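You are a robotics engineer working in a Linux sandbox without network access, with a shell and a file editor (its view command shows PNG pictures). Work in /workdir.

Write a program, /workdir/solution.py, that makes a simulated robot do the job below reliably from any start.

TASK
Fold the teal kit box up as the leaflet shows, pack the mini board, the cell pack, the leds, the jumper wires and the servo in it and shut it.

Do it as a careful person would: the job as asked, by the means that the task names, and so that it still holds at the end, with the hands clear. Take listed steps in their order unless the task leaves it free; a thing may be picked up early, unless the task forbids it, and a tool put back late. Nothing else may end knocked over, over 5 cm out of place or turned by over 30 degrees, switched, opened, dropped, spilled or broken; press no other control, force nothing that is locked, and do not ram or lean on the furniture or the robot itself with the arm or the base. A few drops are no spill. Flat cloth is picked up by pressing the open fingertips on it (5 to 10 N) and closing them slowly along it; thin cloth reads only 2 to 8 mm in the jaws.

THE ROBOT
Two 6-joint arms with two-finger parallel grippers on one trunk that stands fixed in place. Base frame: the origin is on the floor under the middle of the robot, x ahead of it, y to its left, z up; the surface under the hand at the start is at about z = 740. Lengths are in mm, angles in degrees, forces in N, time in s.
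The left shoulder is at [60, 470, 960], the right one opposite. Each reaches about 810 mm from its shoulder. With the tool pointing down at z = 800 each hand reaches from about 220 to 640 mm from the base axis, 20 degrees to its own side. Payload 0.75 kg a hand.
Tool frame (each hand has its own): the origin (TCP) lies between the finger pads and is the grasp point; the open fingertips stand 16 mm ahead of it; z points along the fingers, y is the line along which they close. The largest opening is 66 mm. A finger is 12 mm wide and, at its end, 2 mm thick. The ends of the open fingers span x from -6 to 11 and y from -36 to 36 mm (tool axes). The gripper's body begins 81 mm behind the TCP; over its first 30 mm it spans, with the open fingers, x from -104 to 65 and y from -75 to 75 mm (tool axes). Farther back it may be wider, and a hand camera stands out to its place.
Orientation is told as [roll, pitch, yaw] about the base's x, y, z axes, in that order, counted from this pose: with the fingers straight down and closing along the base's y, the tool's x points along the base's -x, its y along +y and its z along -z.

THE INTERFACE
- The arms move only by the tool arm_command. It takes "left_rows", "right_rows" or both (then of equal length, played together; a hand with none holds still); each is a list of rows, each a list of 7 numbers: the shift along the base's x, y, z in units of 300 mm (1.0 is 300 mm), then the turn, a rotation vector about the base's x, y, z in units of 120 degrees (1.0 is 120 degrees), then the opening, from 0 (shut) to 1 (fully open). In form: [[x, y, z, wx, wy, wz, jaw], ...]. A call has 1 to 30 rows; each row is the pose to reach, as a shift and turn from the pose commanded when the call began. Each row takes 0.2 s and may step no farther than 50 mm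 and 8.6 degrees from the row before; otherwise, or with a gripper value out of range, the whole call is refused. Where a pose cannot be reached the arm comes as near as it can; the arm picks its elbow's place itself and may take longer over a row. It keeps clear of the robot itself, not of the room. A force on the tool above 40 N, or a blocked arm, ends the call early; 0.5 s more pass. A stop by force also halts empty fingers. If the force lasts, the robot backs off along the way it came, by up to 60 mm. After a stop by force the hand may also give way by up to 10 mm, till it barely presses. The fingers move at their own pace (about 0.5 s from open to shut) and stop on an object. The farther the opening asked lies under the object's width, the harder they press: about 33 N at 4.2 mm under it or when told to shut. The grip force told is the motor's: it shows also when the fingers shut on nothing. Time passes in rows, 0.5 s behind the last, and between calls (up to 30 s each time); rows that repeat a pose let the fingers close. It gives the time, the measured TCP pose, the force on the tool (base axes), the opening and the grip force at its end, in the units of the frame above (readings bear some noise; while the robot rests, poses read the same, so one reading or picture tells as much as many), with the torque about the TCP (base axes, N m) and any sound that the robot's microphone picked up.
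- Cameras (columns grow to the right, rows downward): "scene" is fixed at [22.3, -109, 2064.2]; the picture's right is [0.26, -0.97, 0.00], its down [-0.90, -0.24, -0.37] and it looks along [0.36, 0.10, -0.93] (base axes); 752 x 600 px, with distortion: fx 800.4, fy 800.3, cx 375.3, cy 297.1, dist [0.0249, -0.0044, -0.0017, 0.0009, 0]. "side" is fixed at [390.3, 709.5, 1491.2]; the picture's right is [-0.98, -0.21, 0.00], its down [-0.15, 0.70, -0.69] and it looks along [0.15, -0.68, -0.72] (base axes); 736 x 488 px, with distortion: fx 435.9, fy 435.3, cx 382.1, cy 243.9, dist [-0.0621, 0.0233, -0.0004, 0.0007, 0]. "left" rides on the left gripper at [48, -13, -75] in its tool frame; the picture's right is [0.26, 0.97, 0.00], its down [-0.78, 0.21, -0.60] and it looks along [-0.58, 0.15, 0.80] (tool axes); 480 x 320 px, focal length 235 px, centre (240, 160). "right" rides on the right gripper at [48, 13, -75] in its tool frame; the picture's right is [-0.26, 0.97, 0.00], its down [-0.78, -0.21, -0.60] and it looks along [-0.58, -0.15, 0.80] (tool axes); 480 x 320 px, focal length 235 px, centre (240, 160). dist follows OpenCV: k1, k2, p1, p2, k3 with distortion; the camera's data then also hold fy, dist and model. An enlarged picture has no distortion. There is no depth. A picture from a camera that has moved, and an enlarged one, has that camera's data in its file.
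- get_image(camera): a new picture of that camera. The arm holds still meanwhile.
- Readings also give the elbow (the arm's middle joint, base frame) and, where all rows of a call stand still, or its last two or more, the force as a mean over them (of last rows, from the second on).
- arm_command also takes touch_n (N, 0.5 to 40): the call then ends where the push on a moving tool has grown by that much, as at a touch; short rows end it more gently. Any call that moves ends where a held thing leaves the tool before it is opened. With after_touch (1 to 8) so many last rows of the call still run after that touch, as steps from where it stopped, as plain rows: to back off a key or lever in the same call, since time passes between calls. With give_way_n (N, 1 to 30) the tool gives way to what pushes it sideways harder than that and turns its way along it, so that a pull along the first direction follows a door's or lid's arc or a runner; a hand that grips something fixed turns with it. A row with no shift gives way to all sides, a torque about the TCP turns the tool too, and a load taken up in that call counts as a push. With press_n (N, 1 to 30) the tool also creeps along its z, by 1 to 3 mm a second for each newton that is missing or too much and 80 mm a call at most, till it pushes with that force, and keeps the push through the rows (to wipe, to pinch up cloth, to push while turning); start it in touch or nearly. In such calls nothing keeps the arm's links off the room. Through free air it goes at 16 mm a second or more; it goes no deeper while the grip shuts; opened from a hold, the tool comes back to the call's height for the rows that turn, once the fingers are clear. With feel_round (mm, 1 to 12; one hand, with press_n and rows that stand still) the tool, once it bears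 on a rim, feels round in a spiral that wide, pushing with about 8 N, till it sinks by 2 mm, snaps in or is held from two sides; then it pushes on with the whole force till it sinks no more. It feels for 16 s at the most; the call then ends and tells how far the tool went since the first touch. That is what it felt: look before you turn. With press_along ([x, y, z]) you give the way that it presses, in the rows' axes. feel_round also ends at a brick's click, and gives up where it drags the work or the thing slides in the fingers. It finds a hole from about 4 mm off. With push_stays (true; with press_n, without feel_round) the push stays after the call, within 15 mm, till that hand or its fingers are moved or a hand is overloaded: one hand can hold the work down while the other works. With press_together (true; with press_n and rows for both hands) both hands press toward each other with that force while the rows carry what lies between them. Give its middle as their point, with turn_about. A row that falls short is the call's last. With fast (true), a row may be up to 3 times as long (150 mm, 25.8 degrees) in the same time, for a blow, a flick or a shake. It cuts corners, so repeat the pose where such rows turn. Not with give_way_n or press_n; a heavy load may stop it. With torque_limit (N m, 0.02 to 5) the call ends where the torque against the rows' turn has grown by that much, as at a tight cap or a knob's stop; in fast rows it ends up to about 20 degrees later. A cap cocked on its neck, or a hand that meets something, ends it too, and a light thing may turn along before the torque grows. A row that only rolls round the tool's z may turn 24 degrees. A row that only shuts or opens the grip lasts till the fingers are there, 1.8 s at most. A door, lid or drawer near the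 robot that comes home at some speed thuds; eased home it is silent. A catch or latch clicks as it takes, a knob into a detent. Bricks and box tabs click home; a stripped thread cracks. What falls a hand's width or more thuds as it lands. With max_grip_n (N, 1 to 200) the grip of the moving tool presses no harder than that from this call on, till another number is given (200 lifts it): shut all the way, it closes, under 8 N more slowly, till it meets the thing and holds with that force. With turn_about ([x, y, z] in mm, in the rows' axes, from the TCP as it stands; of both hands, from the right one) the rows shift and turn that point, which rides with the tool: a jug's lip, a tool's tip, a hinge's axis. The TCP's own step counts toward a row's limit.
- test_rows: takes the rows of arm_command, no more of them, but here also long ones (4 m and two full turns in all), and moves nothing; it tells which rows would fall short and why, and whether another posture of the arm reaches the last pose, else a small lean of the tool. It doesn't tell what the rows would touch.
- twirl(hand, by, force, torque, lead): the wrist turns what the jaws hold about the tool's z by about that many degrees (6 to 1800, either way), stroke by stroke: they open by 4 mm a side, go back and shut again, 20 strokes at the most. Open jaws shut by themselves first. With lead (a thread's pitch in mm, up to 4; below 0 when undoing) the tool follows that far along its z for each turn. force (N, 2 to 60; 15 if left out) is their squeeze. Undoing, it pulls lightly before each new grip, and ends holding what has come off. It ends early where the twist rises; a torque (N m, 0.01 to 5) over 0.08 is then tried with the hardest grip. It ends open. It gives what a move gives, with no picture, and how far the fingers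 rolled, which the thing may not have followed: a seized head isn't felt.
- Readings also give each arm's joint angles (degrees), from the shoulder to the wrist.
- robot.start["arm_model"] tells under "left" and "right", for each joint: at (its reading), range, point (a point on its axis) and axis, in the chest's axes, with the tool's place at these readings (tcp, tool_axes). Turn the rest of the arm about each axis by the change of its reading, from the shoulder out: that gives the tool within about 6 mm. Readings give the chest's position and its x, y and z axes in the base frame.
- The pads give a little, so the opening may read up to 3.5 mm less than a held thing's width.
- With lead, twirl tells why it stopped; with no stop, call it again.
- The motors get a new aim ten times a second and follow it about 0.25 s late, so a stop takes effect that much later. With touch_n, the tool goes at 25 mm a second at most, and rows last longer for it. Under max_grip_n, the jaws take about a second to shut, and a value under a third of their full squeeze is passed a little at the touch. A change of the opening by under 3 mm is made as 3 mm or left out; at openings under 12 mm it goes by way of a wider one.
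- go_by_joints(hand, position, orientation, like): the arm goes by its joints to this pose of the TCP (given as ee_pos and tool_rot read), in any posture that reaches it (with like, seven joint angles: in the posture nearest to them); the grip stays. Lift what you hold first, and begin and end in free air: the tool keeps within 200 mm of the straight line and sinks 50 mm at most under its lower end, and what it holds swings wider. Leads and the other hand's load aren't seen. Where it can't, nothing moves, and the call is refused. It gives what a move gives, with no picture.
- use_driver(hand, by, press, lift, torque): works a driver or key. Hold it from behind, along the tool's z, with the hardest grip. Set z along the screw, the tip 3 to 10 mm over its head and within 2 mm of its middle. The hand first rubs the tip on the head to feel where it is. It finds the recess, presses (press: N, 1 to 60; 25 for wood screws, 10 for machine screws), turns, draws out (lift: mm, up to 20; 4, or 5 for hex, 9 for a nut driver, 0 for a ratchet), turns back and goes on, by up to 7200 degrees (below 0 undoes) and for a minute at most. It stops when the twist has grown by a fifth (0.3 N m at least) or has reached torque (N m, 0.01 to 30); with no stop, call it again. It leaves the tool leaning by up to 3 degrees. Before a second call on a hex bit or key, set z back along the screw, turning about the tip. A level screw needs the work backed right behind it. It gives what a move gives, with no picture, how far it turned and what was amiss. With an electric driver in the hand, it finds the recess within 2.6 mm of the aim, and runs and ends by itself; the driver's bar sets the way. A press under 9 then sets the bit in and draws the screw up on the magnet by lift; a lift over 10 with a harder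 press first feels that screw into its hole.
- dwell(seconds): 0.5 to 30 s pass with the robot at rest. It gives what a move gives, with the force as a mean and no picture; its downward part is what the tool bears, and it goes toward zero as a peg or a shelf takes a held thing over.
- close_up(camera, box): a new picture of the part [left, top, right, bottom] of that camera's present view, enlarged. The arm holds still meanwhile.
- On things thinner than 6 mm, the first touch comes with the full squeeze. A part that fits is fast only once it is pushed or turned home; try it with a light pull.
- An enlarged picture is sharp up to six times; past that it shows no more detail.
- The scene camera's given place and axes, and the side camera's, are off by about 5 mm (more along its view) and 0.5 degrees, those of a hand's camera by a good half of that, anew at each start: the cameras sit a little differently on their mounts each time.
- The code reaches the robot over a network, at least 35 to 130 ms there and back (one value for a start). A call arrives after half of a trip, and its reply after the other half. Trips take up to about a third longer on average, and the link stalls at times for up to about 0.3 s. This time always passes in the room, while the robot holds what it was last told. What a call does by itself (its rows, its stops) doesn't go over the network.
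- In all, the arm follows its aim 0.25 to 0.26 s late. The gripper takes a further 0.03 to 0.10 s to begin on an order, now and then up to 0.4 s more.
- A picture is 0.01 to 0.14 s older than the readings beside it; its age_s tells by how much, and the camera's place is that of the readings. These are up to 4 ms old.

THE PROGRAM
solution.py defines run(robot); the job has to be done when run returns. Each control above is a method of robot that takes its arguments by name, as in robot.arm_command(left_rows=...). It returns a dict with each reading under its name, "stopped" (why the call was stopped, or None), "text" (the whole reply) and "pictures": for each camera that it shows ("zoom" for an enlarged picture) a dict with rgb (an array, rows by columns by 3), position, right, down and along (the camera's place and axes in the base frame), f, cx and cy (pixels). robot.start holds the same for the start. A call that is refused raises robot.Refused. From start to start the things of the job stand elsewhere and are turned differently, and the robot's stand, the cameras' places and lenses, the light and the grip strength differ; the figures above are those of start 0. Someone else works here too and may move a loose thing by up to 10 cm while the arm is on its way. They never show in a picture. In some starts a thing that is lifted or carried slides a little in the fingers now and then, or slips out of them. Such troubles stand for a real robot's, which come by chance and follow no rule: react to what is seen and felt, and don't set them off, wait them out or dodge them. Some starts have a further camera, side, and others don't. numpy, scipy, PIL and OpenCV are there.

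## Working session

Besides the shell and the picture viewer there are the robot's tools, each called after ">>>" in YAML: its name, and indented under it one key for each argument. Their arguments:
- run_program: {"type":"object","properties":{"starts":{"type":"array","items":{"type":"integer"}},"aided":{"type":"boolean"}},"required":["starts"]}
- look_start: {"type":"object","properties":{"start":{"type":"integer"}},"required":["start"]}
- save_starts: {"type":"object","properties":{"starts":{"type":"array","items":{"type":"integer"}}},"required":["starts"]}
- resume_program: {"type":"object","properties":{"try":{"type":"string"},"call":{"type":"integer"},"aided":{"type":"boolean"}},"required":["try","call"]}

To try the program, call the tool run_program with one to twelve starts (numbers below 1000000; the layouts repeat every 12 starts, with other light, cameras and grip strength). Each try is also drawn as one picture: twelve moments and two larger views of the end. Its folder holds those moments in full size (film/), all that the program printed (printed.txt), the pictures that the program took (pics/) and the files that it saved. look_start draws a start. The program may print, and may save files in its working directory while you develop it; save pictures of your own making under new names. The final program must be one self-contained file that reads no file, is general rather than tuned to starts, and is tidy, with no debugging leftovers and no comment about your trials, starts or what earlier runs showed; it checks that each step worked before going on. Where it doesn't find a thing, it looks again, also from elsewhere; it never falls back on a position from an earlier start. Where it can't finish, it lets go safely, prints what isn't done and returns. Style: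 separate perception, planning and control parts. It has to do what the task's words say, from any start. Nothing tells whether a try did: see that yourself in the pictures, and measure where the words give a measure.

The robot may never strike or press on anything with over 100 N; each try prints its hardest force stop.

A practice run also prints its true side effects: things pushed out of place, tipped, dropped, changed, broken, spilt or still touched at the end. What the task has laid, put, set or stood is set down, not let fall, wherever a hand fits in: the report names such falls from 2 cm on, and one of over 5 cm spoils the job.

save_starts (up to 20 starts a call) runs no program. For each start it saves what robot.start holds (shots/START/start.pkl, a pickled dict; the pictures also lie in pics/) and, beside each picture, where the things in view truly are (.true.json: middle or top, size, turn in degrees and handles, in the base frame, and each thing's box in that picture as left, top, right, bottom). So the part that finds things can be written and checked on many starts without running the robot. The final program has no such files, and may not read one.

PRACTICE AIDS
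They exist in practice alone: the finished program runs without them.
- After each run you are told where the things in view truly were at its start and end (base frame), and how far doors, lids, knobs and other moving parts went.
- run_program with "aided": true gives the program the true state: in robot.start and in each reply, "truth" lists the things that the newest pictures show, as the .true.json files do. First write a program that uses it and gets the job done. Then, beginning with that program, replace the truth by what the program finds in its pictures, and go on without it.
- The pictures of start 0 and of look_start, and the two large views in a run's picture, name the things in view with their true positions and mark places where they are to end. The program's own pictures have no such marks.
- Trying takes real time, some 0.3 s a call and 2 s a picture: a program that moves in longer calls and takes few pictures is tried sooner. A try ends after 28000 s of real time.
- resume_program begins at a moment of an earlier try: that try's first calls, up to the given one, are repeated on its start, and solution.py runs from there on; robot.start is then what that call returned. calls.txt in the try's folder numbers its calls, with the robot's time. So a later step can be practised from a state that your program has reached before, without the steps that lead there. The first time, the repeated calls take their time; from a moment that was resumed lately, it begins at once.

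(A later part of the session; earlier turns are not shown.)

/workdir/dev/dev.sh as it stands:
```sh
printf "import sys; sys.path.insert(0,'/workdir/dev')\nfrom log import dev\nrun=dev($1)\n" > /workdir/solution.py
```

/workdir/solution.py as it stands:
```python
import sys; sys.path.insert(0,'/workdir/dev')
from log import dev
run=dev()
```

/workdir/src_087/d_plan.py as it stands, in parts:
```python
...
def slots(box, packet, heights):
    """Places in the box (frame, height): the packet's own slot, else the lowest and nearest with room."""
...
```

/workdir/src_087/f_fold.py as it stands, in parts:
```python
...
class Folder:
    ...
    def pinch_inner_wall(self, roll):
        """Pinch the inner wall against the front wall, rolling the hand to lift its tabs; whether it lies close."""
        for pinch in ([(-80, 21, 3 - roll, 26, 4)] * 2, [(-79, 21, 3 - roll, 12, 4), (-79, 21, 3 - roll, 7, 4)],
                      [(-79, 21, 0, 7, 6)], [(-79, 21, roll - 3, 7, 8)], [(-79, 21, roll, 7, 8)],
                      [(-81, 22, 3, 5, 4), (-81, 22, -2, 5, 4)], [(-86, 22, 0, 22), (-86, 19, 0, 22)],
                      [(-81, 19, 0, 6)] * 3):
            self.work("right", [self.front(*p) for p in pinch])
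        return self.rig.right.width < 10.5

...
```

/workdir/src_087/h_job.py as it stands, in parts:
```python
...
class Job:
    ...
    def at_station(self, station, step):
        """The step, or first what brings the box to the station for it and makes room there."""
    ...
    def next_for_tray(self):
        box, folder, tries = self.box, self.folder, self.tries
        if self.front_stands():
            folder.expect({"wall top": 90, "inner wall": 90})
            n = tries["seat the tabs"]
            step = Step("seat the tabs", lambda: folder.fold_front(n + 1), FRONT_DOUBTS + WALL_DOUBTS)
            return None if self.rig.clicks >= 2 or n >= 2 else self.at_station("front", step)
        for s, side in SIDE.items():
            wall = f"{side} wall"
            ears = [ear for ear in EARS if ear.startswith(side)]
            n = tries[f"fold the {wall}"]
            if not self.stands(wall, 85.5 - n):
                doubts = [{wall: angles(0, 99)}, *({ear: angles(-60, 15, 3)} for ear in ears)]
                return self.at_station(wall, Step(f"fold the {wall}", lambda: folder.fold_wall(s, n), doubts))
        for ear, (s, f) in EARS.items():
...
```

```bash
cd /workdir && for r in 087_start392 087_start393 087_start403 075_start337 075_start344 075_start345 079_start375 080_start391; do echo "# $r"; grep -E "pinch_inner|^== .*seat" runs/$r/log.txt | sed -E 's/pinch_inner_wall:[0-9]+ //; s/STOP.*/STOP/; s/box\([^)]*\)//' | cut -c1-110; done
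```

```text
# 087_start392
  356 R 3,-71,20 e 2,-4,1 F -4,-10,4 | IW=61  STOP
  357 R 3,-75,23 e 3,0,2 F 6,3,-1 w17.4 | IW=93 WT=76 
  358 R 3,-79,23 e 3,-4,2 F 2,-2,1 w8.6 | IW=111 WT=69 
  359 R 3,-78,24 e 3,-2,2 F 4,-4,1 w8.8 | 
  360 R 3,-79,23 e 3,-3,1 F 5,-2,2 w9.6 | 
  361 R 2,-80,23 e 2,-1,1 F -4,-10,2 w8.6 | IW=104 WT=76 
  362 R -1,-77,17 e -1,-2,-2 F -0,-1,1 | IW=101 WT=78 
  363 R -1,-80,16 e -1,-2,-3 F 4,8,-0 w8.3 | WT=80 
# 087_start393
  375 R 3,-70,21 e 3,-3,1 F -5,-12,5 | IW=60 
  376 R 3,-73,24 e 3,2,3 F 4,-0,-3 w18.5 | WT=79 IW=88 
  377 R 3,-76,24 e 3,-1,3 F 5,-1,-1 w11.8 | WT=69 IW=106 
  378 R 3,-77,24 e 3,-2,3 F 3,-3,2 w10.0 | IW=109 
  379 R 3,-78,25 e 3,-2,3 F 5,-2,1 w10.4 | 
  380 R 3,-79,24 e 3,-0,2 F -1,-8,1 w8.5 | WT=77 IW=103 
  381 R -1,-76,17 e -1,-1,-2 F -0,1,2 | IW=101 
  382 R -1,-80,16 e -1,-2,-3 F 3,4,-3 w8.5 | WT=80 
# 087_start403
  345 R 2,-71,20 e 2,-4,-0 F -4,-13,4 | WT=98 IW=59 
  346 R 2,-74,21 e 2,2,1 F 6,4,-2 w19.4 | WT=81 IW=84 
  347 R 1,-76,22 e 1,-1,1 F 4,0,-0 w12.4 | WT=70 IW=104 
  348 R 1,-78,21 e 1,-3,0 F 5,-3,-1 w10.3 | nfe=90 IW=108 ffe=90 
  349 R 1,-78,22 e 2,-2,0 F 4,-3,-1 w10.6 | 
  350 R 1,-79,22 e 1,-1,0 F -4,-10,3 w9.5 | 
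  351 R -2,-75,18 e -2,0,-1 F -1,-0,3 | WT=77 IW=89 
  352 R -2,-79,18 e -2,-1,-1 F 4,5,-4 w8.6 | WT=71 IW=109 
# 075_start337
  410 R 3,-70,22 e 3,-3,2 F -5,-13,5 w27.5 | IW=58 
  411 R 4,-73,24 e 3,3,3 F 7,4,-4 w22.5 | nfe=90 FW=89 WT=94 IW=68 ffe=90 
  412 R 3,-74,25 e 3,2,4 F 4,-2,-4 w18.5 | WT=85 IW=80 
  413 R 3,-75,25 e 3,0,4 F 6,-3,1 w16.6 | WT=80 IW=89 
  414 R 3,-75,26 e 3,0,4 F 4,-2,-0 w16.2 | 
  415 R 3,-76,26 e 3,2,4 F -2,-8,4 w16.6 | IW=90 
  416 R -1,-74,18 e -1,1,-1 F -2,-1,3 | WT=85 IW=81 
  417 R -1,-75,19 e -1,3,-0 F 2,4,-2 w15.8 | WT=75 IW=95 
  418 R -0,-70,19 e -1,-3,-1 F -7,-14,5 w27.9 | FW=90 IW=84 
  419 R 1,-77,20 e 1,-1,-1 F 3,0,-0 w13.3 | WT=69 IW=105 
  420 R 1,-78,21 e 1,-3,-0 F 3,-3,0 w10.1 | IW=109 
  421 R -0,-78,20 e -0,-2,-1 F 3,-3,0 w10.1 | 
  422 R 1,-78,22 e 1,-2,0 F 4,-4,0 w10.4 | 
  423 R 0,-79,21 e 0,-1,-0 F -3,-10,2 w8.8 | WT=71 
  424 R -1,-77,15 e -1,-2,-4 F 0,1,1 | WT=69 
  425 R -2,-80,14 e -2,-2,-5 F 3,5,-6 w8.5 | WT=71 
== 451 seat the tabs (sim 658 real 417)
  464 R -0,-71,17 e -0,-4,-3 F -5,-13,2 | nfe=92 FW=90 IW=86 
  465 R 0,-78,18 e 0,-3,-3 F 5,3,-4 w11.2 | NW=88 WT=69 IW=109 
  466 R -0,-78,19 e -0,-3,-2 F 4,0,-3 w9.0 | nfe=90 WT=71 
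  467 R -0,-78,18 e -0,-3,-3 F 4,-3,-1 w9.5 | 
  468 R 0,-78,19 e 0,-3,-3 F 5,-2,-3 w10.1 | 
  469 R -1,-79,19 e -1,-1,-3 F -3,-9,-0 w8.8 | WT=74 IW=106 
  470 R -1,-78,13 e -1,-3,-6 F 1,1,2 | IW=104 
  471 R -1,-79,14 e -1,-1,-5 F 5,7,2 w8.6 | WT=77 
# 075_start344
  374 R 1,-70,20 e 1,-3,-0 F -6,-13,4 | IW=62  STOP
  375 R 2,-74,21 e 2,2,0 F 5,3,-2 w19.2 | NW=89 WT=79 IW=88 
  376 R 1,-76,22 e 1,-1,1 F 4,1,-0 w12.0 | WT=69 IW=106 
  377 R 2,-76,23 e 2,-1,1 F 5,-3,-1 w11.8 | 
  378 R 1,-77,22 e 1,-1,1 F 5,-2,-1 w12.0 | 
  379 R 1,-79,22 e 1,-0,0 F -4,-9,2 w8.4 | WT=73 
  380 R -1,-76,16 e -1,-1,-3 F 1,2,2 | WT=70 IW=109 
  381 R -1,-79,16 e -1,-1,-3 F 5,8,0 w8.4 | WT=71 
== 396 seat the tabs (sim 584 real 363)
  409 R 0,-71,16 e -0,-4,-4 F -4,-12,-0 | FW=90 WT=75 IW=87 ffe=91 
  410 R 1,-78,18 e 1,-2,-3 F 4,3,-2 w12.3 | WT=69 IW=108 
  411 R -1,-77,18 e -1,-2,-3 F 6,1,-4 w11.6 | 
  412 R -0,-77,18 e -0,-2,-3 F 6,-0,-5 w11.6 | 
  413 R -0,-77,18 e -0,-2,-4 F 7,-0,-4 w11.9 | 
  414 R -2,-80,18 e -2,-2,-4 F -3,-8,-2 w8.4 | WT=72 
  415 R -2,-76,14 e -2,-1,-5 F 1,2,1 | WT=75 IW=104 
  416 R -1,-81,13 e -1,-3,-6 F 5,7,-0 w8.4 | WT=77 
# 075_start345
  354 R 3,-69,23 e 3,-2,3 F -1,-6,5 | IW=60  STOP
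  355 R 3,-72,23 e 3,3,3 F 7,4,-1 w21.1 | FW=89 WT=91 IW=72 
  356 R 3,-74,25 e 3,2,4 F 4,0,-0 w16.1 | WT=78 IW=91 
  357 R 3,-75,25 e 3,1,3 F 5,-2,-1 w13.2 | WT=73 IW=100 
  358 R 3,-76,25 e 3,-0,3 F 5,-2,2 w10.8 | WT=70 IW=108 
  359 R 3,-77,25 e 3,2,3 F -3,-9,2 w9.7 | FW=90 
  360 R -2,-72,18 e -2,3,-1 F 1,2,3 | FW=89 WT=79 IW=87 
  361 R -2,-77,18 e -2,1,-1 F 1,3,2 w9.2 | WT=70 IW=110 
== 376 seat the tabs (sim 570 real 343)
  389 R 1,-70,17 e 0,-3,-3 F -6,-12,2 | FW=90 WT=76 IW=86 
  390 R 1,-78,18 e 1,-2,-3 F 4,2,-1 w9.2 | WT=70 IW=110 
  391 R 0,-77,19 e 0,-2,-2 F 5,1,-0 w8.8 | 
  392 R 0,-77,18 e 0,-2,-3 F 6,-0,-1 w9.5 | 
  393 R -0,-77,18 e -0,-1,-3 F 5,-0,-1 w10.1 | 
  394 R -1,-79,19 e -1,-1,-3 F -2,-8,-0 w8.6 | WT=76 IW=105 
  395 R -1,-78,13 e -1,-3,-6 F 1,3,-0 | IW=103 
  396 R -1,-79,13 e -1,-1,-6 F 7,8,0 w8.6 | WT=77 
# 079_start375
  351 R 1,-68,21 e 0,-1,1 F -4,-10,7 | WT=95 IW=64  STOP
  352 R 0,-71,22 e 0,4,2 F 3,1,-2 w17.3 | WT=76 IW=92 
  353 R 1,-74,23 e 1,2,2 F 2,-2,1 w11.9 | WT=69 IW=105 
  354 R 1,-74,24 e 1,1,3 F 3,-3,1 w10.2 | IW=108 
  355 R 1,-75,24 e 1,1,2 F 4,-3,-0 w10.5 | 
  356 R 0,-75,23 e 0,3,1 F -4,-8,4 w9.5 | 
  357 R -1,-73,17 e -1,2,-2 F 2,3,2 | FW=89 WT=79 IW=90 
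  358 R -1,-76,18 e -1,2,-1 F 3,6,-1 w8.5 | WT=70 IW=110 
== 373 seat the tabs (sim 564 real 321)
  386 R -2,-68,17 e -2,-1,-3 F -5,-10,2 | FW=90 WT=76 IW=86 
  387 R -2,-75,17 e -2,1,-3 F 4,3,-4 w12.6 | WT=69 IW=107 
  388 R -2,-76,18 e -2,-1,-3 F 5,1,-5 w8.8 | IW=110 
  389 R -2,-75,19 e -2,0,-3 F 4,-2,-4 w9.2 | 
  390 R -2,-76,19 e -2,-0,-3 F 4,-0,-5 w9.9 | 
  391 R -3,-78,18 e -3,1,-4 F -4,-8,-2 w8.5 | WT=74 IW=107 
  392 R 1,-77,15 e 1,-2,-4 F 2,3,1 | IW=104 
  393 R 1,-77,15 e 1,1,-4 F 9,10,-8 w8.5 | WT=76 
# 080_start391
  353 R 3,-71,22 e 3,-4,2 F -5,-12,4 | IW=62  STOP
  354 R 3,-74,22 e 3,1,2 F 5,2,-4 w21.0 | WT=87 IW=76 
  355 R 3,-76,24 e 3,-0,3 F 5,0,-1 w15.8 | WT=76 IW=94 
  356 R 3,-78,23 e 3,-2,2 F 5,-2,-0 w11.8 | WT=70 IW=105 
  357 R 3,-78,24 e 3,-2,2 F 5,-3,0 w11.8 | IW=106 
  358 R 3,-79,24 e 3,-1,2 F -4,-10,4 w8.4 | IW=110 
  359 R -1,-75,17 e -1,-0,-2 F -1,1,2 | 
  360 R -2,-80,15 e -2,-2,-4 F 3,7,0 w8.8 | 
== 375 seat the tabs (sim 577 real 344)
  388 R -1,-71,16 e -1,-4,-4 F -6,-13,1 | FW=90 WT=76 IW=85 
  389 R -0,-79,18 e -0,-3,-3 F 3,2,1 w9.2 | WT=70 IW=110 
  390 R -1,-78,18 e -1,-3,-3 F 4,-0,-1 w8.8 | 
  391 R -0,-78,18 e -0,-3,-3 F 6,-1,-2 w9.2 | 
  392 R -1,-78,19 e -1,-2,-3 F 6,-0,-2 w10.1 | 
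  393 R -1,-79,19 e -1,-1,-3 F -2,-8,0 w8.6 | WT=74 IW=106 
  394 R -1,-77,14 e -1,-2,-5 F 1,2,2 | IW=104 
  395 R -1,-79,14 e -1,-1,-5 F 7,8,0 w8.4 | WT=77 
```

```bash
cd /workdir && for r in 087_start397 080_start391 079_start375 075_start344 075_start345 075_start337; do grep -H -E "^== .*(front wall|seat)" runs/$r/log.txt; done; cat > /tmp/e.py <<'E'
import sys;sys.path.insert(0,'dev');from ed import *
sub('src/f_fold.py',
('''        """Pinch the inner wall against the front wall, rolling the hand to lift its tabs; whether it lies close."""''',
'''        """Pinch the inner wall against the front wall, and give whether it lies close.

        Rolling the hand lifts the tabs over the floor; the last stroke draws them down into their slots.
        """'''),
('''                      [(-81, 19, 0, 6)] * 3):''','''                      [(-81, 19, 0, 6)] * 3, [(-81, 17, -3, 6, 2, -3), (-81, 14, -6, 6, 4, -5)]):'''))
E
python3 /tmp/e.py; sh dev/dev.sh "'087_start397',366,stop='near wing'"
```

```text
runs/087_start397/log.txt:== 366 fold the front wall (sim 531 real 276)
runs/087_start397/log.txt:== 407 seat the tabs (sim 601 real 308)
runs/087_start397/log.txt:== 443 seat the tabs (sim 663 real 336)
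runs/080_start391/log.txt:== 334 fold the front wall (sim 504 real 305)
runs/080_start391/log.txt:== 375 seat the tabs (sim 577 real 344)
runs/079_start375/log.txt:== 333 fold the front wall (sim 495 real 284)
runs/079_start375/log.txt:== 373 seat the tabs (sim 564 real 321)
runs/075_start344/log.txt:== 355 fold the front wall (sim 515 real 324)
runs/075_start344/log.txt:== 396 seat the tabs (sim 584 real 363)
runs/075_start345/log.txt:== 336 fold the front wall (sim 501 real 304)
runs/075_start345/log.txt:== 376 seat the tabs (sim 570 real 343)
runs/075_start337/log.txt:== 392 fold the front wall (sim 567 real 362)
runs/075_start337/log.txt:== 451 seat the tabs (sim 658 real 417)
```

>>> resume_program:
  try: "087_start397"
  call: 366
  aided: true

```text
start 397: the program ran to its end; ended at 607 s after 52 calls; force stops 0; side effects: none; picture: runs/088_start397/film.png
truly, at the start (base frame, mm): teal kit box middle [393.0, 57.0, 741.0], turned 0.0 degrees; mini board middle [374.0, -249.0, 748.0], turned 89.0 degrees; teal kit box inside top [393.0, 58.0, 743.0], turned 0.0 degrees; cell pack middle [541.0, -192.0, 748.0], turned -86.0 degrees; leds middle [306.0, -263.0, 748.0], turned -120.0 degrees; jumper wires middle [489.0, -269.0, 748.0], turned -23.0 degrees; servo middle [565.0, -290.0, 749.0], turned 101.0 degrees; teal kit box left side middle [272.0, 58.0, 741.0], turned to 0.0 degrees (shut 90.0, open 0.0); teal kit box left front ear middle [271.0, -50.0, 741.0], turned to -0.0 degrees (shut 90.0, open 0.0); teal kit box inner wall middle [391.0, -118.0, 741.0], turned to -0.0 degrees (shut 90.0, open 0.0); teal kit box front wall middle [392.0, -54.0, 741.0], turned to -0.0 degrees (shut 90.0, open 0.0); teal kit box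 wall top middle [392.0, -87.0, 741.0], turned to -0.0 degrees (shut 90.0, open 0.0); teal kit box left back ear middle [273.0, 165.0, 741.0], turned to 0.0 degrees (shut 90.0, open 0.0); teal kit box back wall middle [394.0, 167.0, 741.0], turned to -0.0 degrees (shut 90.0, open 0.0); teal kit box right side middle [513.0, 56.0, 741.0], turned to -0.0 degrees (shut 90.0, open 0.0); teal kit box right front ear middle [512.0, -52.0, 741.0], turned to -0.0 degrees (shut 90.0, open 0.0)
truly, at the end (base frame, mm): teal kit box middle [395.0, 10.0, 741.0], turned 3.0 degrees; mini board middle [372.0, -274.0, 748.0], turned 0.0 degrees; teal kit box inside top [395.0, 11.0, 743.0], turned 3.0 degrees; cell pack middle [500.0, -329.0, 748.0], turned 179.0 degrees; leds middle [230.0, -246.0, 748.0], turned -137.0 degrees; jumper wires middle [487.0, -273.0, 748.0], turned -1.0 degrees; servo middle [565.0, -290.0, 749.0], turned 101.0 degrees; green keycap middle [295.0, 542.0, 746.0], turned -88.0 degrees; white keycap middle [347.0, 542.0, 746.0], turned -96.0 degrees; purple keycap middle [295.0, 492.0, 746.0], turned -92.0 degrees; blue keycap middle [347.0, 492.0, 746.0], turned -94.0 degrees; pink keycap middle [399.0, 542.0, 746.0], turned -89.0 degrees; orange keycap middle [295.0, 442.0, 746.0], turned -87.0 degrees; yellow keycap middle [399.0, 492.0, 746.0], turned -83.0 degrees; red keycap middle [347.0, 442.0, 746.0], turned -90.0 degrees; keypad case middle [395.0, 662.0, 757.0], turned -90.0 degrees
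truly, parts that move: teal kit box left side turns from 90 (shut) to 0 (open) degrees: 0 at the start, 0 to 161.5 on the way, 89.3 at the end; teal kit box left front ear turns from 90 (shut) to 0 (open) degrees: -0 at the start, -76.8 to 165.6 on the way, 89.6 at the end; teal kit box inner wall turns from 90 (shut) to 0 (open) degrees: -0 at the start, -1.1 to 110.5 on the way, 89 at the end; teal kit box front wall turns from 90 (shut) to 0 (open) degrees: -0 at the start, -0 to 90.4 on the way, 89.5 at the end; teal kit box wall top turns from 90 (shut) to 0 (open) degrees: -0 at the start, -0.1 to 98.1 on the way, 90.3 at the end; teal kit box left back ear turns from 90 (shut) to 0 (open) degrees: 0 at the start, -78.7 to 166 on the way, 89.4 at the end; teal kit box back wall turns from 90 (shut) to 0 (open) degrees: -0 at the start, -0.1 to 0.3 on the way, 0 at the end; teal kit box right side turns from 90 (shut) to 0 (open) degrees: -0 at the start, -0 to 161.6 on the way, 89.9 at the end
```

```bash
cd /workdir && cat > dev/pin.sh <<'E'
for R in /workdir/runs/$1*; do echo "# $(basename $R)"; grep -E "pinch_inner|press_wall|^== .*seat" $R/log.txt | sed -E 's/pinch_inner_wall:[0-9]+ //; s/STOP.*/STOP/; s/box\([^)]*\)//' | cut -c1-110; done
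E
sh dev/pin.sh 088;  sh dev/dev.sh "'080_start391',334,stop='near wing'"
```

```text
# 088_start397
  390 R 1,-69,21 e 1,-2,1 F -6,-13,3 | IW=61 
  391 R 1,-72,21 e 1,4,0 F 5,5,-3 w22.8 | FW=89 IW=70 WT=92 
  392 R 0,-72,23 e 0,3,2 F 4,2,-2 w19.4 | IW=80 WT=85 
  393 R 0,-73,23 e 0,3,2 F 5,-1,-1 w17.2 | IW=87 WT=81 
  394 R 0,-74,23 e 0,1,2 F 4,-2,1 w15.1 | NW=89 IW=95 WT=76 
  395 R 1,-75,24 e 0,4,2 F -2,-8,3 w15.2 | 
  396 R -1,-73,20 e -1,2,1 F -0,1,5 | IW=82 WT=84 
  397 R -2,-75,20 e -2,3,1 F 3,4,1 w14.6 | IW=98 WT=74 
  398 R -1,-76,19 e -1,2,5 F -8,-12,16 w13.7 | FW=90 IW=105 WT=70 
  399 R -5,-70,14 e -5,-3,-6 F -6,-13,-2 | IW=85 WT=77 
  400 R -4,-77,16 e -4,-2,-5 F 4,2,-2 w9.1 | IW=110 WT=70 
  401 R -4,-77,16 e -4,-2,-5 F 1,-1,-0 w8.7 | 
  402 R -5,-77,15 e -5,-2,-6 F 3,-2,-1 w9.0 | 
  403 R -5,-77,16 e -5,-1,-5 F 2,-3,-3 w9.9 | 
  404 R -5,-78,16 e -5,1,-6 F -4,-9,-2 w8.5 | IW=108 WT=72 
  405 R -1,-77,13 e -1,-2,-6 F 1,2,1 | IW=104 WT=76 
  406 R -1,-78,13 e -1,0,-6 F 4,6,-2 w8.6 | WT=77 
  407 R -2,-78,12 e -2,0,-2 F -6,-10,9 w9.2 | 
  409 press_wall_top:352 R -0,-77,61 e -0,1,-0 F -1,2,25 | IW=89 WT=90  heard:click, click
  410 press_wall_top:354 R -1,-78,82 e -1,0,-3 F -1,0,-2 | 
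```

>>> resume_program:
  try: "080_start391"
  call: 334
  aided: true

```text
start 391: the program ran to its end; ended at 574 s after 44 calls; force stops 0; side effects: none; picture: runs/089_start391/film.png
truly, at the start (base frame, mm): teal kit box middle [408.0, 71.0, 741.0], turned -17.0 degrees; mini board middle [266.0, -293.0, 748.0], turned -140.0 degrees; teal kit box inside top [409.0, 73.0, 743.0], turned -17.0 degrees; cell pack middle [355.0, -231.0, 748.0], turned -18.0 degrees; leds middle [535.0, -279.0, 748.0], turned 28.0 degrees; jumper wires middle [507.0, -176.0, 748.0], turned 33.0 degrees; servo middle [459.0, -353.0, 749.0], turned 84.0 degrees; teal kit box left front ear middle [262.0, 2.0, 741.0], turned to -0.0 degrees (shut 90.0, open 0.0); teal kit box left side middle [293.0, 106.0, 741.0], turned to 0.0 degrees (shut 90.0, open 0.0); teal kit box front wall middle [376.0, -35.0, 741.0], turned to -0.0 degrees (shut 90.0, open 0.0); teal kit box wall top middle [367.0, -66.0, 741.0], turned to -0.0 degrees (shut 90.0, open 0.0); teal kit box inner wall middle [358.0, -97.0, 741.0], turned to -0.0 degrees (shut 90.0, open 0.0); teal kit box left back ear middle [323.0, 209.0, 741.0], turned to 0.0 degrees (shut 90.0, open 0.0); teal kit box right front ear middle [493.0, -66.0, 741.0], turned to -0.0 degrees (shut 90.0, open 0.0); teal kit box back wall middle [440.0, 177.0, 741.0], turned to -0.0 degrees (shut 90.0, open 0.0); teal kit box right side middle [524.0, 37.0, 741.0], turned to -0.0 degrees (shut 90.0, open 0.0)
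truly, at the end (base frame, mm): teal kit box middle [390.0, 9.0, 741.0], turned 4.0 degrees; mini board middle [266.0, -293.0, 748.0], turned -140.0 degrees; teal kit box inside top [390.0, 11.0, 743.0], turned 4.0 degrees; cell pack middle [366.0, -265.0, 748.0], turned -1.0 degrees; leds middle [535.0, -279.0, 748.0], turned 28.0 degrees; jumper wires middle [546.0, -193.0, 748.0], turned 90.0 degrees; servo middle [459.0, -353.0, 749.0], turned 84.0 degrees; green keycap middle [295.0, 542.0, 746.0], turned -88.0 degrees; white keycap middle [347.0, 543.0, 746.0], turned -96.0 degrees; purple keycap middle [295.0, 492.0, 746.0], turned -92.0 degrees; blue keycap middle [347.0, 493.0, 746.0], turned -94.0 degrees; pink keycap middle [399.0, 542.0, 746.0], turned -89.0 degrees; keypad case middle [395.0, 663.0, 757.0], turned -90.0 degrees; yellow keycap middle [399.0, 493.0, 746.0], turned -83.0 degrees; orange keycap middle [295.0, 443.0, 746.0], turned -87.0 degrees; red keycap middle [347.0, 443.0, 746.0], turned -90.0 degrees
truly, parts that move: teal kit box left front ear turns from 90 (shut) to 0 (open) degrees: -0 at the start, -78.6 to 166.5 on the way, 89.6 at the end; teal kit box left side turns from 90 (shut) to 0 (open) degrees: 0 at the start, 0 to 161.8 on the way, 89.7 at the end; teal kit box front wall turns from 90 (shut) to 0 (open) degrees: -0 at the start, -0 to 90.4 on the way, 89.5 at the end; teal kit box wall top turns from 90 (shut) to 0 (open) degrees: -0 at the start, -0.1 to 98.2 on the way, 91.2 at the end; teal kit box inner wall turns from 90 (shut) to 0 (open) degrees: -0 at the start, -1 to 107 on the way, 88.1 at the end; teal kit box left back ear turns from 90 (shut) to 0 (open) degrees: 0 at the start, -78.8 to 166 on the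 way, 86.9 at the end; teal kit box right front ear turns from 90 (shut) to 0 (open) degrees: -0 at the start, -78.8 to 165.2 on the way, 89.6 at the end; teal kit box back wall turns from 90 (shut) to 0 (open) degrees: -0 at the start, -0.1 to 0.3 on the way, 0.2 at the end
```

```bash
cd /workdir && sh dev/pin.sh 089;  sh dev/dev.sh "'079_start375',333,stop='near wing'"
```

```text
# 089_start391
  359 R 2,-71,20 e 2,-4,1 F -6,-14,4 | IW=62  STOP
  360 R 2,-73,22 e 2,2,1 F 3,2,-2 w22.3 | FW=89 IW=70 WT=92 
  361 R 2,-75,22 e 2,0,1 F 3,-1,-2 w17.2 | IW=88 WT=80 
  362 R 2,-76,23 e 2,-0,1 F 5,-2,-0 w14.7 | IW=94 WT=76 
  363 R 2,-77,23 e 2,-2,2 F 3,-5,-0 w11.8 | IW=106 WT=70 
  364 R 2,-78,23 e 2,1,2 F -2,-8,1 w11.3 | FW=90 
  365 R 0,-74,18 e 0,1,-1 F 1,1,3 | FW=89 IW=88 WT=79 
  366 R 0,-77,19 e 0,1,0 F 2,2,-0 w13.9 | IW=101 WT=72 
  367 R 1,-80,18 e 1,-2,4 F -7,-14,14 w9.4 | FW=90 WT=80 
  369 press_wall_top:352 R -0,-79,61 e -0,-1,0 F -1,-1,26 | IW=88 WT=91 
  370 press_wall_top:354 R -1,-78,81 e -1,-0,-4 F -0,-0,-3 | 
```

>>> resume_program:
  try: "079_start375"
  call: 333
  aided: true

```text
start 375: the program ran to its end; ended at 559 s after 42 calls; force stops 0; side effects: none; picture: runs/090_start375/film.png
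truly, at the start (base frame, mm): teal kit box middle [418.0, -10.0, 741.0], turned 15.0 degrees; mini board middle [305.0, -261.0, 748.0], turned -114.0 degrees; teal kit box inside top [418.0, -8.0, 743.0], turned 15.0 degrees; cell pack middle [378.0, -361.0, 748.0], turned 47.0 degrees; leds middle [527.0, -285.0, 748.0], turned 68.0 degrees; jumper wires middle [276.0, -380.0, 748.0], turned -96.0 degrees; servo middle [467.0, -368.0, 749.0], turned 82.0 degrees; teal kit box left side middle [301.0, -40.0, 741.0], turned to 0.0 degrees (shut 90.0, open 0.0); teal kit box left back ear middle [275.0, 64.0, 741.0], turned to 0.0 degrees (shut 90.0, open 0.0); teal kit box left front ear middle [329.0, -144.0, 741.0], turned to -0.0 degrees (shut 90.0, open 0.0); teal kit box back wall middle [390.0, 97.0, 741.0], turned to -0.0 degrees (shut 90.0, open 0.0); teal kit box left lid wing middle [257.0, 175.0, 741.0], turned to 0.0 degrees (shut 90.0, open 0.0); teal kit box front wall middle [446.0, -117.0, 741.0], turned to -0.0 degrees (shut 90.0, open 0.0); teal kit box wall top middle [454.0, -149.0, 741.0], turned to -0.0 degrees (shut 90.0, open 0.0); teal kit box lid middle [364.0, 199.0, 741.0], turned to 0.0 degrees (shut 90.0, open 0.0); teal kit box inner wall middle [462.0, -179.0, 741.0], turned to -0.0 degrees (shut 90.0, open 0.0)
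truly, at the end (base frame, mm): teal kit box middle [388.0, -27.0, 741.0], turned 1.0 degrees; mini board middle [305.0, -270.0, 748.0], turned -180.0 degrees; teal kit box inside top [388.0, -25.0, 743.0], turned 1.0 degrees; cell pack middle [378.0, -361.0, 748.0], turned 47.0 degrees; leds middle [527.0, -285.0, 748.0], turned 68.0 degrees; jumper wires middle [276.0, -380.0, 748.0], turned -96.0 degrees; servo middle [467.0, -368.0, 749.0], turned 82.0 degrees; keypad case middle [395.0, 563.0, 757.0], turned -90.0 degrees; green keycap middle [295.0, 442.0, 746.0], turned -88.0 degrees; white keycap middle [347.0, 443.0, 746.0], turned -96.0 degrees; pink keycap middle [399.0, 442.0, 746.0], turned -89.0 degrees; purple keycap middle [295.0, 392.0, 746.0], turned -92.0 degrees; blue keycap middle [347.0, 393.0, 746.0], turned -94.0 degrees; yellow keycap middle [399.0, 393.0, 746.0], turned -83.0 degrees; brass knob middle [465.0, 422.0, 748.0], turned -90.0 degrees; orange keycap middle [295.0, 343.0, 746.0], turned -87.0 degrees
truly, parts that move: teal kit box left side turns from 90 (shut) to 0 (open) degrees: 0 at the start, 0 to 161.7 on the way, 89.6 at the end; teal kit box left back ear turns from 90 (shut) to 0 (open) degrees: 0 at the start, -78.8 to 165.3 on the way, 90 at the end; teal kit box left front ear turns from 90 (shut) to 0 (open) degrees: -0 at the start, -76.3 to 165.3 on the way, 89.6 at the end; teal kit box back wall turns from 90 (shut) to 0 (open) degrees: -0 at the start, -0.1 to 0.3 on the way, 0 at the end; teal kit box left lid wing turns from 90 (shut) to 0 (open) degrees: 0 at the start, 0 to 0.4 on the way, 0.4 at the end; teal kit box front wall turns from 90 (shut) to 0 (open) degrees: -0 at the start, -0.1 to 90.4 on the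 way, 89.5 at the end; teal kit box wall top turns from 90 (shut) to 0 (open) degrees: -0 at the start, -0.2 to 98.1 on the way, 89.4 at the end; teal kit box lid turns from 90 (shut) to 0 (open) degrees: 0 at the start, -0.1 to 0.1 on the way, -0.1 at the end
```

```bash
cd /workdir && sh dev/pin.sh 090
```

```text
# 090_start375
  356 R -1,-68,23 e -1,-1,3 F -4,-10,2 | IW=59 
  357 R -1,-72,24 e -1,3,3 F 2,2,-6 w18.4 | IW=84 WT=82 
  358 R -1,-74,25 e -1,2,4 F 4,-0,-1 w11.6 | IW=106 WT=69 
  359 R -1,-75,25 e -1,0,4 F 3,-3,1 w9.9 | IW=109 
  360 R -1,-75,26 e -0,0,5 F 3,-2,0 w10.2 | 
  361 R -1,-76,26 e -1,2,4 F -2,-7,0 w8.8 | IW=104 WT=76 
  362 R -0,-78,20 e -0,-3,1 F 1,1,2 | IW=102 
  363 R -1,-77,20 e -1,1,1 F 7,10,-2 w8.5 | WT=78 
  364 R -1,-78,19 e -1,0,5 F -2,-6,12 w9.2 | WT=80  heard:click, click
  366 press_wall_top:352 R -2,-81,59 e -2,-3,-2 F 1,1,20 | IW=90 WT=89 
  367 press_wall_top:354 R -1,-80,86 e -1,-2,1 F -1,0,-3 | 
```

```bash
cd /workdir && for f in runs/0[5-9]*/log.txt; do if grep -q "^== .*fold the front wall" $f && grep -q "^== .*near wing" $f; then echo "$(grep -o click $f | wc -l)"; fi; done | sort | uniq -c; grep -h -o "heard:.*" runs/0[5-9]*/log.txt | sort | uniq -c | sort -rn | head; for f in runs/0[5-9]*/log.txt; do if grep -q "^== .*fold the front wall" $f && grep -q "^== .*near wing" $f; then n=$(grep -o click $f | wc -l); [ $n != 2 ] && echo $f $n; fi; done
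```

```text
    139 2
    139 heard:click, click
```

```bash
cd /workdir && cat > /tmp/e.py <<'E'
import sys;sys.path.insert(0,'dev');from ed import *
sub('src/h_job.py',('''            return None if self.rig.clicks >= 2 or n >= 2 else self.at_station("front", step)''','''            return None if self.rig.clicks >= 2 else self.at_station("front", step)'''))
E
python3 /tmp/e.py
for r in 074 075 076 078 079 080 087; do sh dev/brief.sh $r; done > /tmp/all.txt; grep -c "^#" /tmp/all.txt; grep "^#" /tmp/all.txt | cut -d' ' -f3- | tr ';' '\n' | sed 's/^ *//' | grep -v "^$" | sed -E 's/(jumper wires|mini board|cell pack|leds|servo)/X/' | sort | uniq -c | sort -rn; grep -E "!!|ERR" /tmp/all.txt | sed -E 's/(jumper wires|mini board|cell pack|leds|servo)/X/g; s/[-0-9.]+/N/g' | cut -c1-130 | sort | uniq -c | sort -rn
```

```text
84
     34 2x pack the X
      8 2x put the X aside
      4 2x move the box for the near wall
      3 2x move the box for the front
      3 2x fold the near wall
      2 7x pack the X
      2 3x pack the X
      1 7x shut the lid
      1 6x move the box for the lid
      1 3x fold the back wall
      1 2x seat the tabs
      1 2x move the box for the near wing
      1 2x fold the near wing
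      1 2x fold the far wing
     11 !! scene sees X None None None
     10 !! pack the X=the X is not in the fingers
      5 !! scene sees X [ N N] N [N N N]
      3 !! put the X aside=the X is not in the fingers
      2 ERR Trouble(could not pack the X) take:N < take:N < work:N < go:N
      1 ERR Trouble(the right hand cannot reach [N  N N]) rows:N < move:N < move:N < rise:N < park:N < take:N < take:N < work:N < go:N
      1 ERR Trouble(could not shut the lid) take:N < take:N < work:N < go:N
      1 !! scene sees X [N N] N [N N N]
      1 !! scene sees X [N N ] N [N N N]
      1 !! scene sees X [N  N] N [N N N]
      1 !! scene sees X [  N N] N [N N N]
      1 !! pack the X=the X is no longer where it was
      1 !! pack the X=stopped in row N (right hand)=the force on the tool passed its limit at N N (the readings are from after the stop); 
      1 !! move the box for the near wall=the right hand cannot reach [N   N N]
      1 !! fold the front wall=stopped in row N (left hand)=the force on the tool passed its limit at N N (the readings are from after the
      1       N !! pack the X=the X is no longer where it was
```

```bash
cd /workdir && cp -r src src_091 && sh dev/dev.sh ""
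```

```text
(no output)
```

>>> run_program:
  starts: [404,405,406,407,408,409,410,411,412,413,414,415]
  aided: true

```text
start 404: the program ran to its end; ended at 947 s after 616 calls; force stops 0; side effects: none; picture: runs/091_start404/film.png
truly, at the start (base frame, mm): teal kit box middle [399.0, 109.0, 741.0], turned -5.0 degrees; mini board middle [374.0, -278.0, 748.0], turned 172.0 degrees; teal kit box inside top [399.0, 111.0, 743.0], turned -5.0 degrees; cell pack middle [507.0, -140.0, 748.0], turned 19.0 degrees; leds middle [584.0, -275.0, 748.0], turned -5.0 degrees; jumper wires middle [325.0, -191.0, 748.0], turned -91.0 degrees; servo middle [650.0, -153.0, 749.0], turned -31.0 degrees; teal kit box inner wall middle [384.0, -65.0, 741.0], turned to -0.0 degrees (shut 90.0, open 0.0); teal kit box wall top middle [386.0, -34.0, 741.0], turned to -0.0 degrees (shut 90.0, open 0.0); teal kit box front wall middle [389.0, -1.0, 741.0], turned to -0.0 degrees (shut 90.0, open 0.0); teal kit box left front ear middle [269.0, 12.0, 741.0], turned to -0.0 degrees (shut 90.0, open 0.0); teal kit box left side middle [278.0, 119.0, 741.0], turned to 0.0 degrees (shut 90.0, open 0.0); teal kit box right front ear middle [510.0, -8.0, 741.0], turned to -0.0 degrees (shut 90.0, open 0.0); teal kit box left back ear middle [288.0, 226.0, 741.0], turned to 0.0 degrees (shut 90.0, open 0.0); teal kit box back wall middle [408.0, 219.0, 741.0], turned to -0.0 degrees (shut 90.0, open 0.0); teal kit box right side middle [519.0, 99.0, 741.0], turned to -0.0 degrees (shut 90.0, open 0.0)
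truly, at the end (base frame, mm): teal kit box middle [409.0, -120.0, 741.0], turned 2.0 degrees; mini board middle [371.0, -90.0, 751.0], turned 93.0 degrees; teal kit box inside top [409.0, -118.0, 743.0], turned 2.0 degrees; cell pack middle [457.0, -148.0, 751.0], turned -89.0 degrees; leds middle [414.0, -152.0, 751.0], turned -88.0 degrees; jumper wires middle [420.0, -90.0, 751.0], turned -88.0 degrees; servo middle [367.0, -159.0, 752.0], turned -88.0 degrees; purple keycap middle [345.0, 542.0, 746.0], turned -92.0 degrees; green keycap middle [345.0, 592.0, 746.0], turned -88.0 degrees; orange keycap middle [345.0, 492.0, 746.0], turned -87.0 degrees; blue keycap middle [397.0, 542.0, 746.0], turned -94.0 degrees; white keycap middle [397.0, 592.0, 746.0], turned -96.0 degrees; red keycap middle [397.0, 492.0, 746.0], turned -90.0 degrees; yellow keycap middle [449.0, 542.0, 746.0], turned -83.0 degrees; pink keycap middle [449.0, 592.0, 746.0], turned -89.0 degrees; keypad case middle [445.0, 712.0, 757.0], turned -90.0 degrees
truly, parts that move: teal kit box inner wall turns from 90 (shut) to 0 (open) degrees: -0 at the start, -1 to 109.5 on the way, 89.9 at the end; teal kit box wall top turns from 90 (shut) to 0 (open) degrees: -0 at the start, -0.1 to 98.2 on the way, 89.4 at the end; teal kit box front wall turns from 90 (shut) to 0 (open) degrees: -0 at the start, -0 to 90.5 on the way, 89.5 at the end; teal kit box left front ear turns from 90 (shut) to 0 (open) degrees: -0 at the start, -78.6 to 167.2 on the way, 89.6 at the end; teal kit box left side turns from 90 (shut) to 0 (open) degrees: 0 at the start, 0 to 161.6 on the way, 89.6 at the end; teal kit box right front ear turns from 90 (shut) to 0 (open) degrees: -0 at the start, -78.9 to 166.9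 on the way, 89.6 at the end; teal kit box left back ear turns from 90 (shut) to 0 (open) degrees: 0 at the start, -78.8 to 168.9 on the way, 89.5 at the end; teal kit box back wall turns from 90 (shut) to 0 (open) degrees: -0 at the start, -0.1 to 90.5 on the way, 87.9 at the end

start 405: the program ran to its end; ended at 949 s after 617 calls; force stops 0; side effects: none; picture: runs/091_start405/film.png
truly, at the start (base frame, mm): teal kit box middle [397.0, 6.0, 741.0], turned 20.0 degrees; mini board middle [438.0, -372.0, 748.0], turned -51.0 degrees; teal kit box inside top [396.0, 8.0, 743.0], turned 20.0 degrees; cell pack middle [437.0, -277.0, 748.0], turned -85.0 degrees; leds middle [303.0, -343.0, 748.0], turned 69.0 degrees; jumper wires middle [544.0, -239.0, 748.0], turned -45.0 degrees; servo middle [314.0, -211.0, 749.0], turned -50.0 degrees; teal kit box left side middle [283.0, -35.0, 741.0], turned to 0.0 degrees (shut 90.0, open 0.0); teal kit box left back ear middle [247.0, 66.0, 741.0], turned to 0.0 degrees (shut 90.0, open 0.0); teal kit box left front ear middle [320.0, -136.0, 741.0], turned to -0.0 degrees (shut 90.0, open 0.0); teal kit box back wall middle [359.0, 110.0, 741.0], turned to -0.0 degrees (shut 90.0, open 0.0); teal kit box front wall middle [434.0, -98.0, 741.0], turned to -0.0 degrees (shut 90.0, open 0.0); teal kit box inner wall middle [456.0, -159.0, 741.0], turned to -0.0 degrees (shut 90.0, open 0.0); teal kit box left lid wing middle [219.0, 175.0, 741.0], turned to 0.0 degrees (shut 90.0, open 0.0); teal kit box wall top middle [445.0, -129.0, 741.0], turned to -0.0 degrees (shut 90.0, open 0.0); teal kit box lid middle [323.0, 209.0, 741.0], turned to -0.0 degrees (shut 90.0, open 0.0)
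truly, at the end (base frame, mm): teal kit box middle [404.0, -126.0, 741.0], turned 1.0 degrees; mini board middle [363.0, -96.0, 751.0], turned -90.0 degrees; teal kit box inside top [404.0, -124.0, 743.0], turned 1.0 degrees; cell pack middle [449.0, -157.0, 751.0], turned -89.0 degrees; leds middle [403.0, -165.0, 751.0], turned 90.0 degrees; jumper wires middle [412.0, -94.0, 751.0], turned -89.0 degrees; servo middle [363.0, -164.0, 752.0], turned 92.0 degrees; green keycap middle [345.0, 492.0, 746.0], turned -88.0 degrees; purple keycap middle [345.0, 442.0, 746.0], turned -92.0 degrees; white keycap middle [397.0, 493.0, 746.0], turned -96.0 degrees; blue keycap middle [397.0, 443.0, 746.0], turned -94.0 degrees; keypad case middle [445.0, 613.0, 757.0], turned -90.0 degrees; orange keycap middle [345.0, 393.0, 746.0], turned -87.0 degrees; pink keycap middle [449.0, 492.0, 746.0], turned -89.0 degrees; red keycap middle [397.0, 393.0, 746.0], turned -90.0 degrees; yellow keycap middle [449.0, 443.0, 746.0], turned -83.0 degrees
truly, parts that move: teal kit box left side turns from 90 (shut) to 0 (open) degrees: 0 at the start, 0 to 161.7 on the way, 89.7 at the end; teal kit box left back ear turns from 90 (shut) to 0 (open) degrees: 0 at the start, -78.9 to 168 on the way, 89.5 at the end; teal kit box left front ear turns from 90 (shut) to 0 (open) degrees: -0 at the start, -76.9 to 165.8 on the way, 89.6 at the end; teal kit box back wall turns from 90 (shut) to 0 (open) degrees: -0 at the start, -0.1 to 90.4 on the way, 88 at the end; teal kit box front wall turns from 90 (shut) to 0 (open) degrees: -0 at the start, -0 to 90.4 on the way, 89.5 at the end; teal kit box inner wall turns from 90 (shut) to 0 (open) degrees: -0 at the start, -0 to 106.9 on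 the way, 90.2 at the end; teal kit box left lid wing turns from 90 (shut) to 0 (open) degrees: 0 at the start, 0 to 172 on the way, 93.9 at the end; teal kit box wall top turns from 90 (shut) to 0 (open) degrees: -0 at the start, -0.2 to 97.9 on the way, 89.1 at the end
put the jumper wires aside: the jumper wires is no longer where it was

start 406: the program ran to its end; ended at 984 s after 643 calls; force stops 0; side effects: none; picture: runs/091_start406/film.png
truly, at the start (base frame, mm): teal kit box middle [412.0, 95.0, 741.0], turned -18.0 degrees; mini board middle [283.0, -230.0, 748.0], turned 164.0 degrees; teal kit box inside top [413.0, 96.0, 743.0], turned -18.0 degrees; cell pack middle [422.0, -317.0, 748.0], turned 13.0 degrees; leds middle [617.0, -209.0, 748.0], turned -172.0 degrees; jumper wires middle [460.0, -176.0, 748.0], turned -87.0 degrees; servo middle [513.0, -286.0, 749.0], turned 89.0 degrees; teal kit box front wall middle [378.0, -11.0, 741.0], turned to -0.0 degrees (shut 90.0, open 0.0); teal kit box wall top middle [368.0, -41.0, 741.0], turned to -0.0 degrees (shut 90.0, open 0.0); teal kit box left front ear middle [264.0, 30.0, 741.0], turned to -0.0 degrees (shut 90.0, open 0.0); teal kit box left side middle [297.0, 132.0, 741.0], turned to 0.0 degrees (shut 90.0, open 0.0); teal kit box inner wall middle [358.0, -72.0, 741.0], turned to -0.0 degrees (shut 90.0, open 0.0); teal kit box right front ear middle [493.0, -45.0, 741.0], turned to -0.0 degrees (shut 90.0, open 0.0); teal kit box right side middle [527.0, 57.0, 741.0], turned to -0.0 degrees (shut 90.0, open 0.0); teal kit box back wall middle [446.0, 200.0, 741.0], turned to -0.0 degrees (shut 90.0, open 0.0); teal kit box left back ear middle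 [331.0, 235.0, 741.0], turned to 0.0 degrees (shut 90.0, open 0.0)
truly, at the end (base frame, mm): teal kit box middle [406.0, -134.0, 741.0], turned -1.0 degrees; mini board middle [368.0, -97.0, 751.0], turned 90.0 degrees; teal kit box inside top [406.0, -132.0, 743.0], turned -1.0 degrees; cell pack middle [451.0, -167.0, 751.0], turned 89.0 degrees; leds middle [407.0, -170.0, 751.0], turned 89.0 degrees; jumper wires middle [416.0, -100.0, 751.0], turned -90.0 degrees; servo middle [360.0, -171.0, 752.0], turned 91.0 degrees; green keycap middle [295.0, 542.0, 746.0], turned -88.0 degrees; white keycap middle [347.0, 543.0, 746.0], turned -96.0 degrees; purple keycap middle [295.0, 492.0, 746.0], turned -92.0 degrees; blue keycap middle [347.0, 493.0, 746.0], turned -94.0 degrees; pink keycap middle [399.0, 542.0, 746.0], turned -89.0 degrees; orange keycap middle [295.0, 443.0, 746.0], turned -87.0 degrees; yellow keycap middle [399.0, 493.0, 746.0], turned -83.0 degrees; red keycap middle [347.0, 443.0, 746.0], turned -90.0 degrees; keypad case middle [395.0, 663.0, 757.0], turned -90.0 degrees
truly, parts that move: teal kit box front wall turns from 90 (shut) to 0 (open) degrees: -0 at the start, -0.1 to 90.4 on the way, 89.5 at the end; teal kit box wall top turns from 90 (shut) to 0 (open) degrees: -0 at the start, -0.2 to 98.5 on the way, 90.1 at the end; teal kit box left front ear turns from 90 (shut) to 0 (open) degrees: -0 at the start, -78.8 to 168.5 on the way, 89.6 at the end; teal kit box left side turns from 90 (shut) to 0 (open) degrees: 0 at the start, 0 to 161.8 on the way, 89.7 at the end; teal kit box inner wall turns from 90 (shut) to 0 (open) degrees: -0 at the start, -0 to 108.5 on the way, 89.2 at the end; teal kit box right front ear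 turns from 90 (shut) to 0 (open) degrees: -0 at the start, -78.9 to 167.7 on the way, 89.6 at the end; teal kit box right side turns from 90 (shut) to 0 (open) degrees: -0 at the start, -0 to 161.9 on the way, 90.7 at the end; teal kit box back wall turns from 90 (shut) to 0 (open) degrees: -0 at the start, -0.1 to 90.4 on the way, 88 at the end
pack the mini board: the mini board is not in the fingers
pack the cell pack: the cell pack is not in the fingers

start 407: the program ran to its end; ended at 981 s after 642 calls; force stops 0; side effects: none; picture: runs/091_start407/film.png
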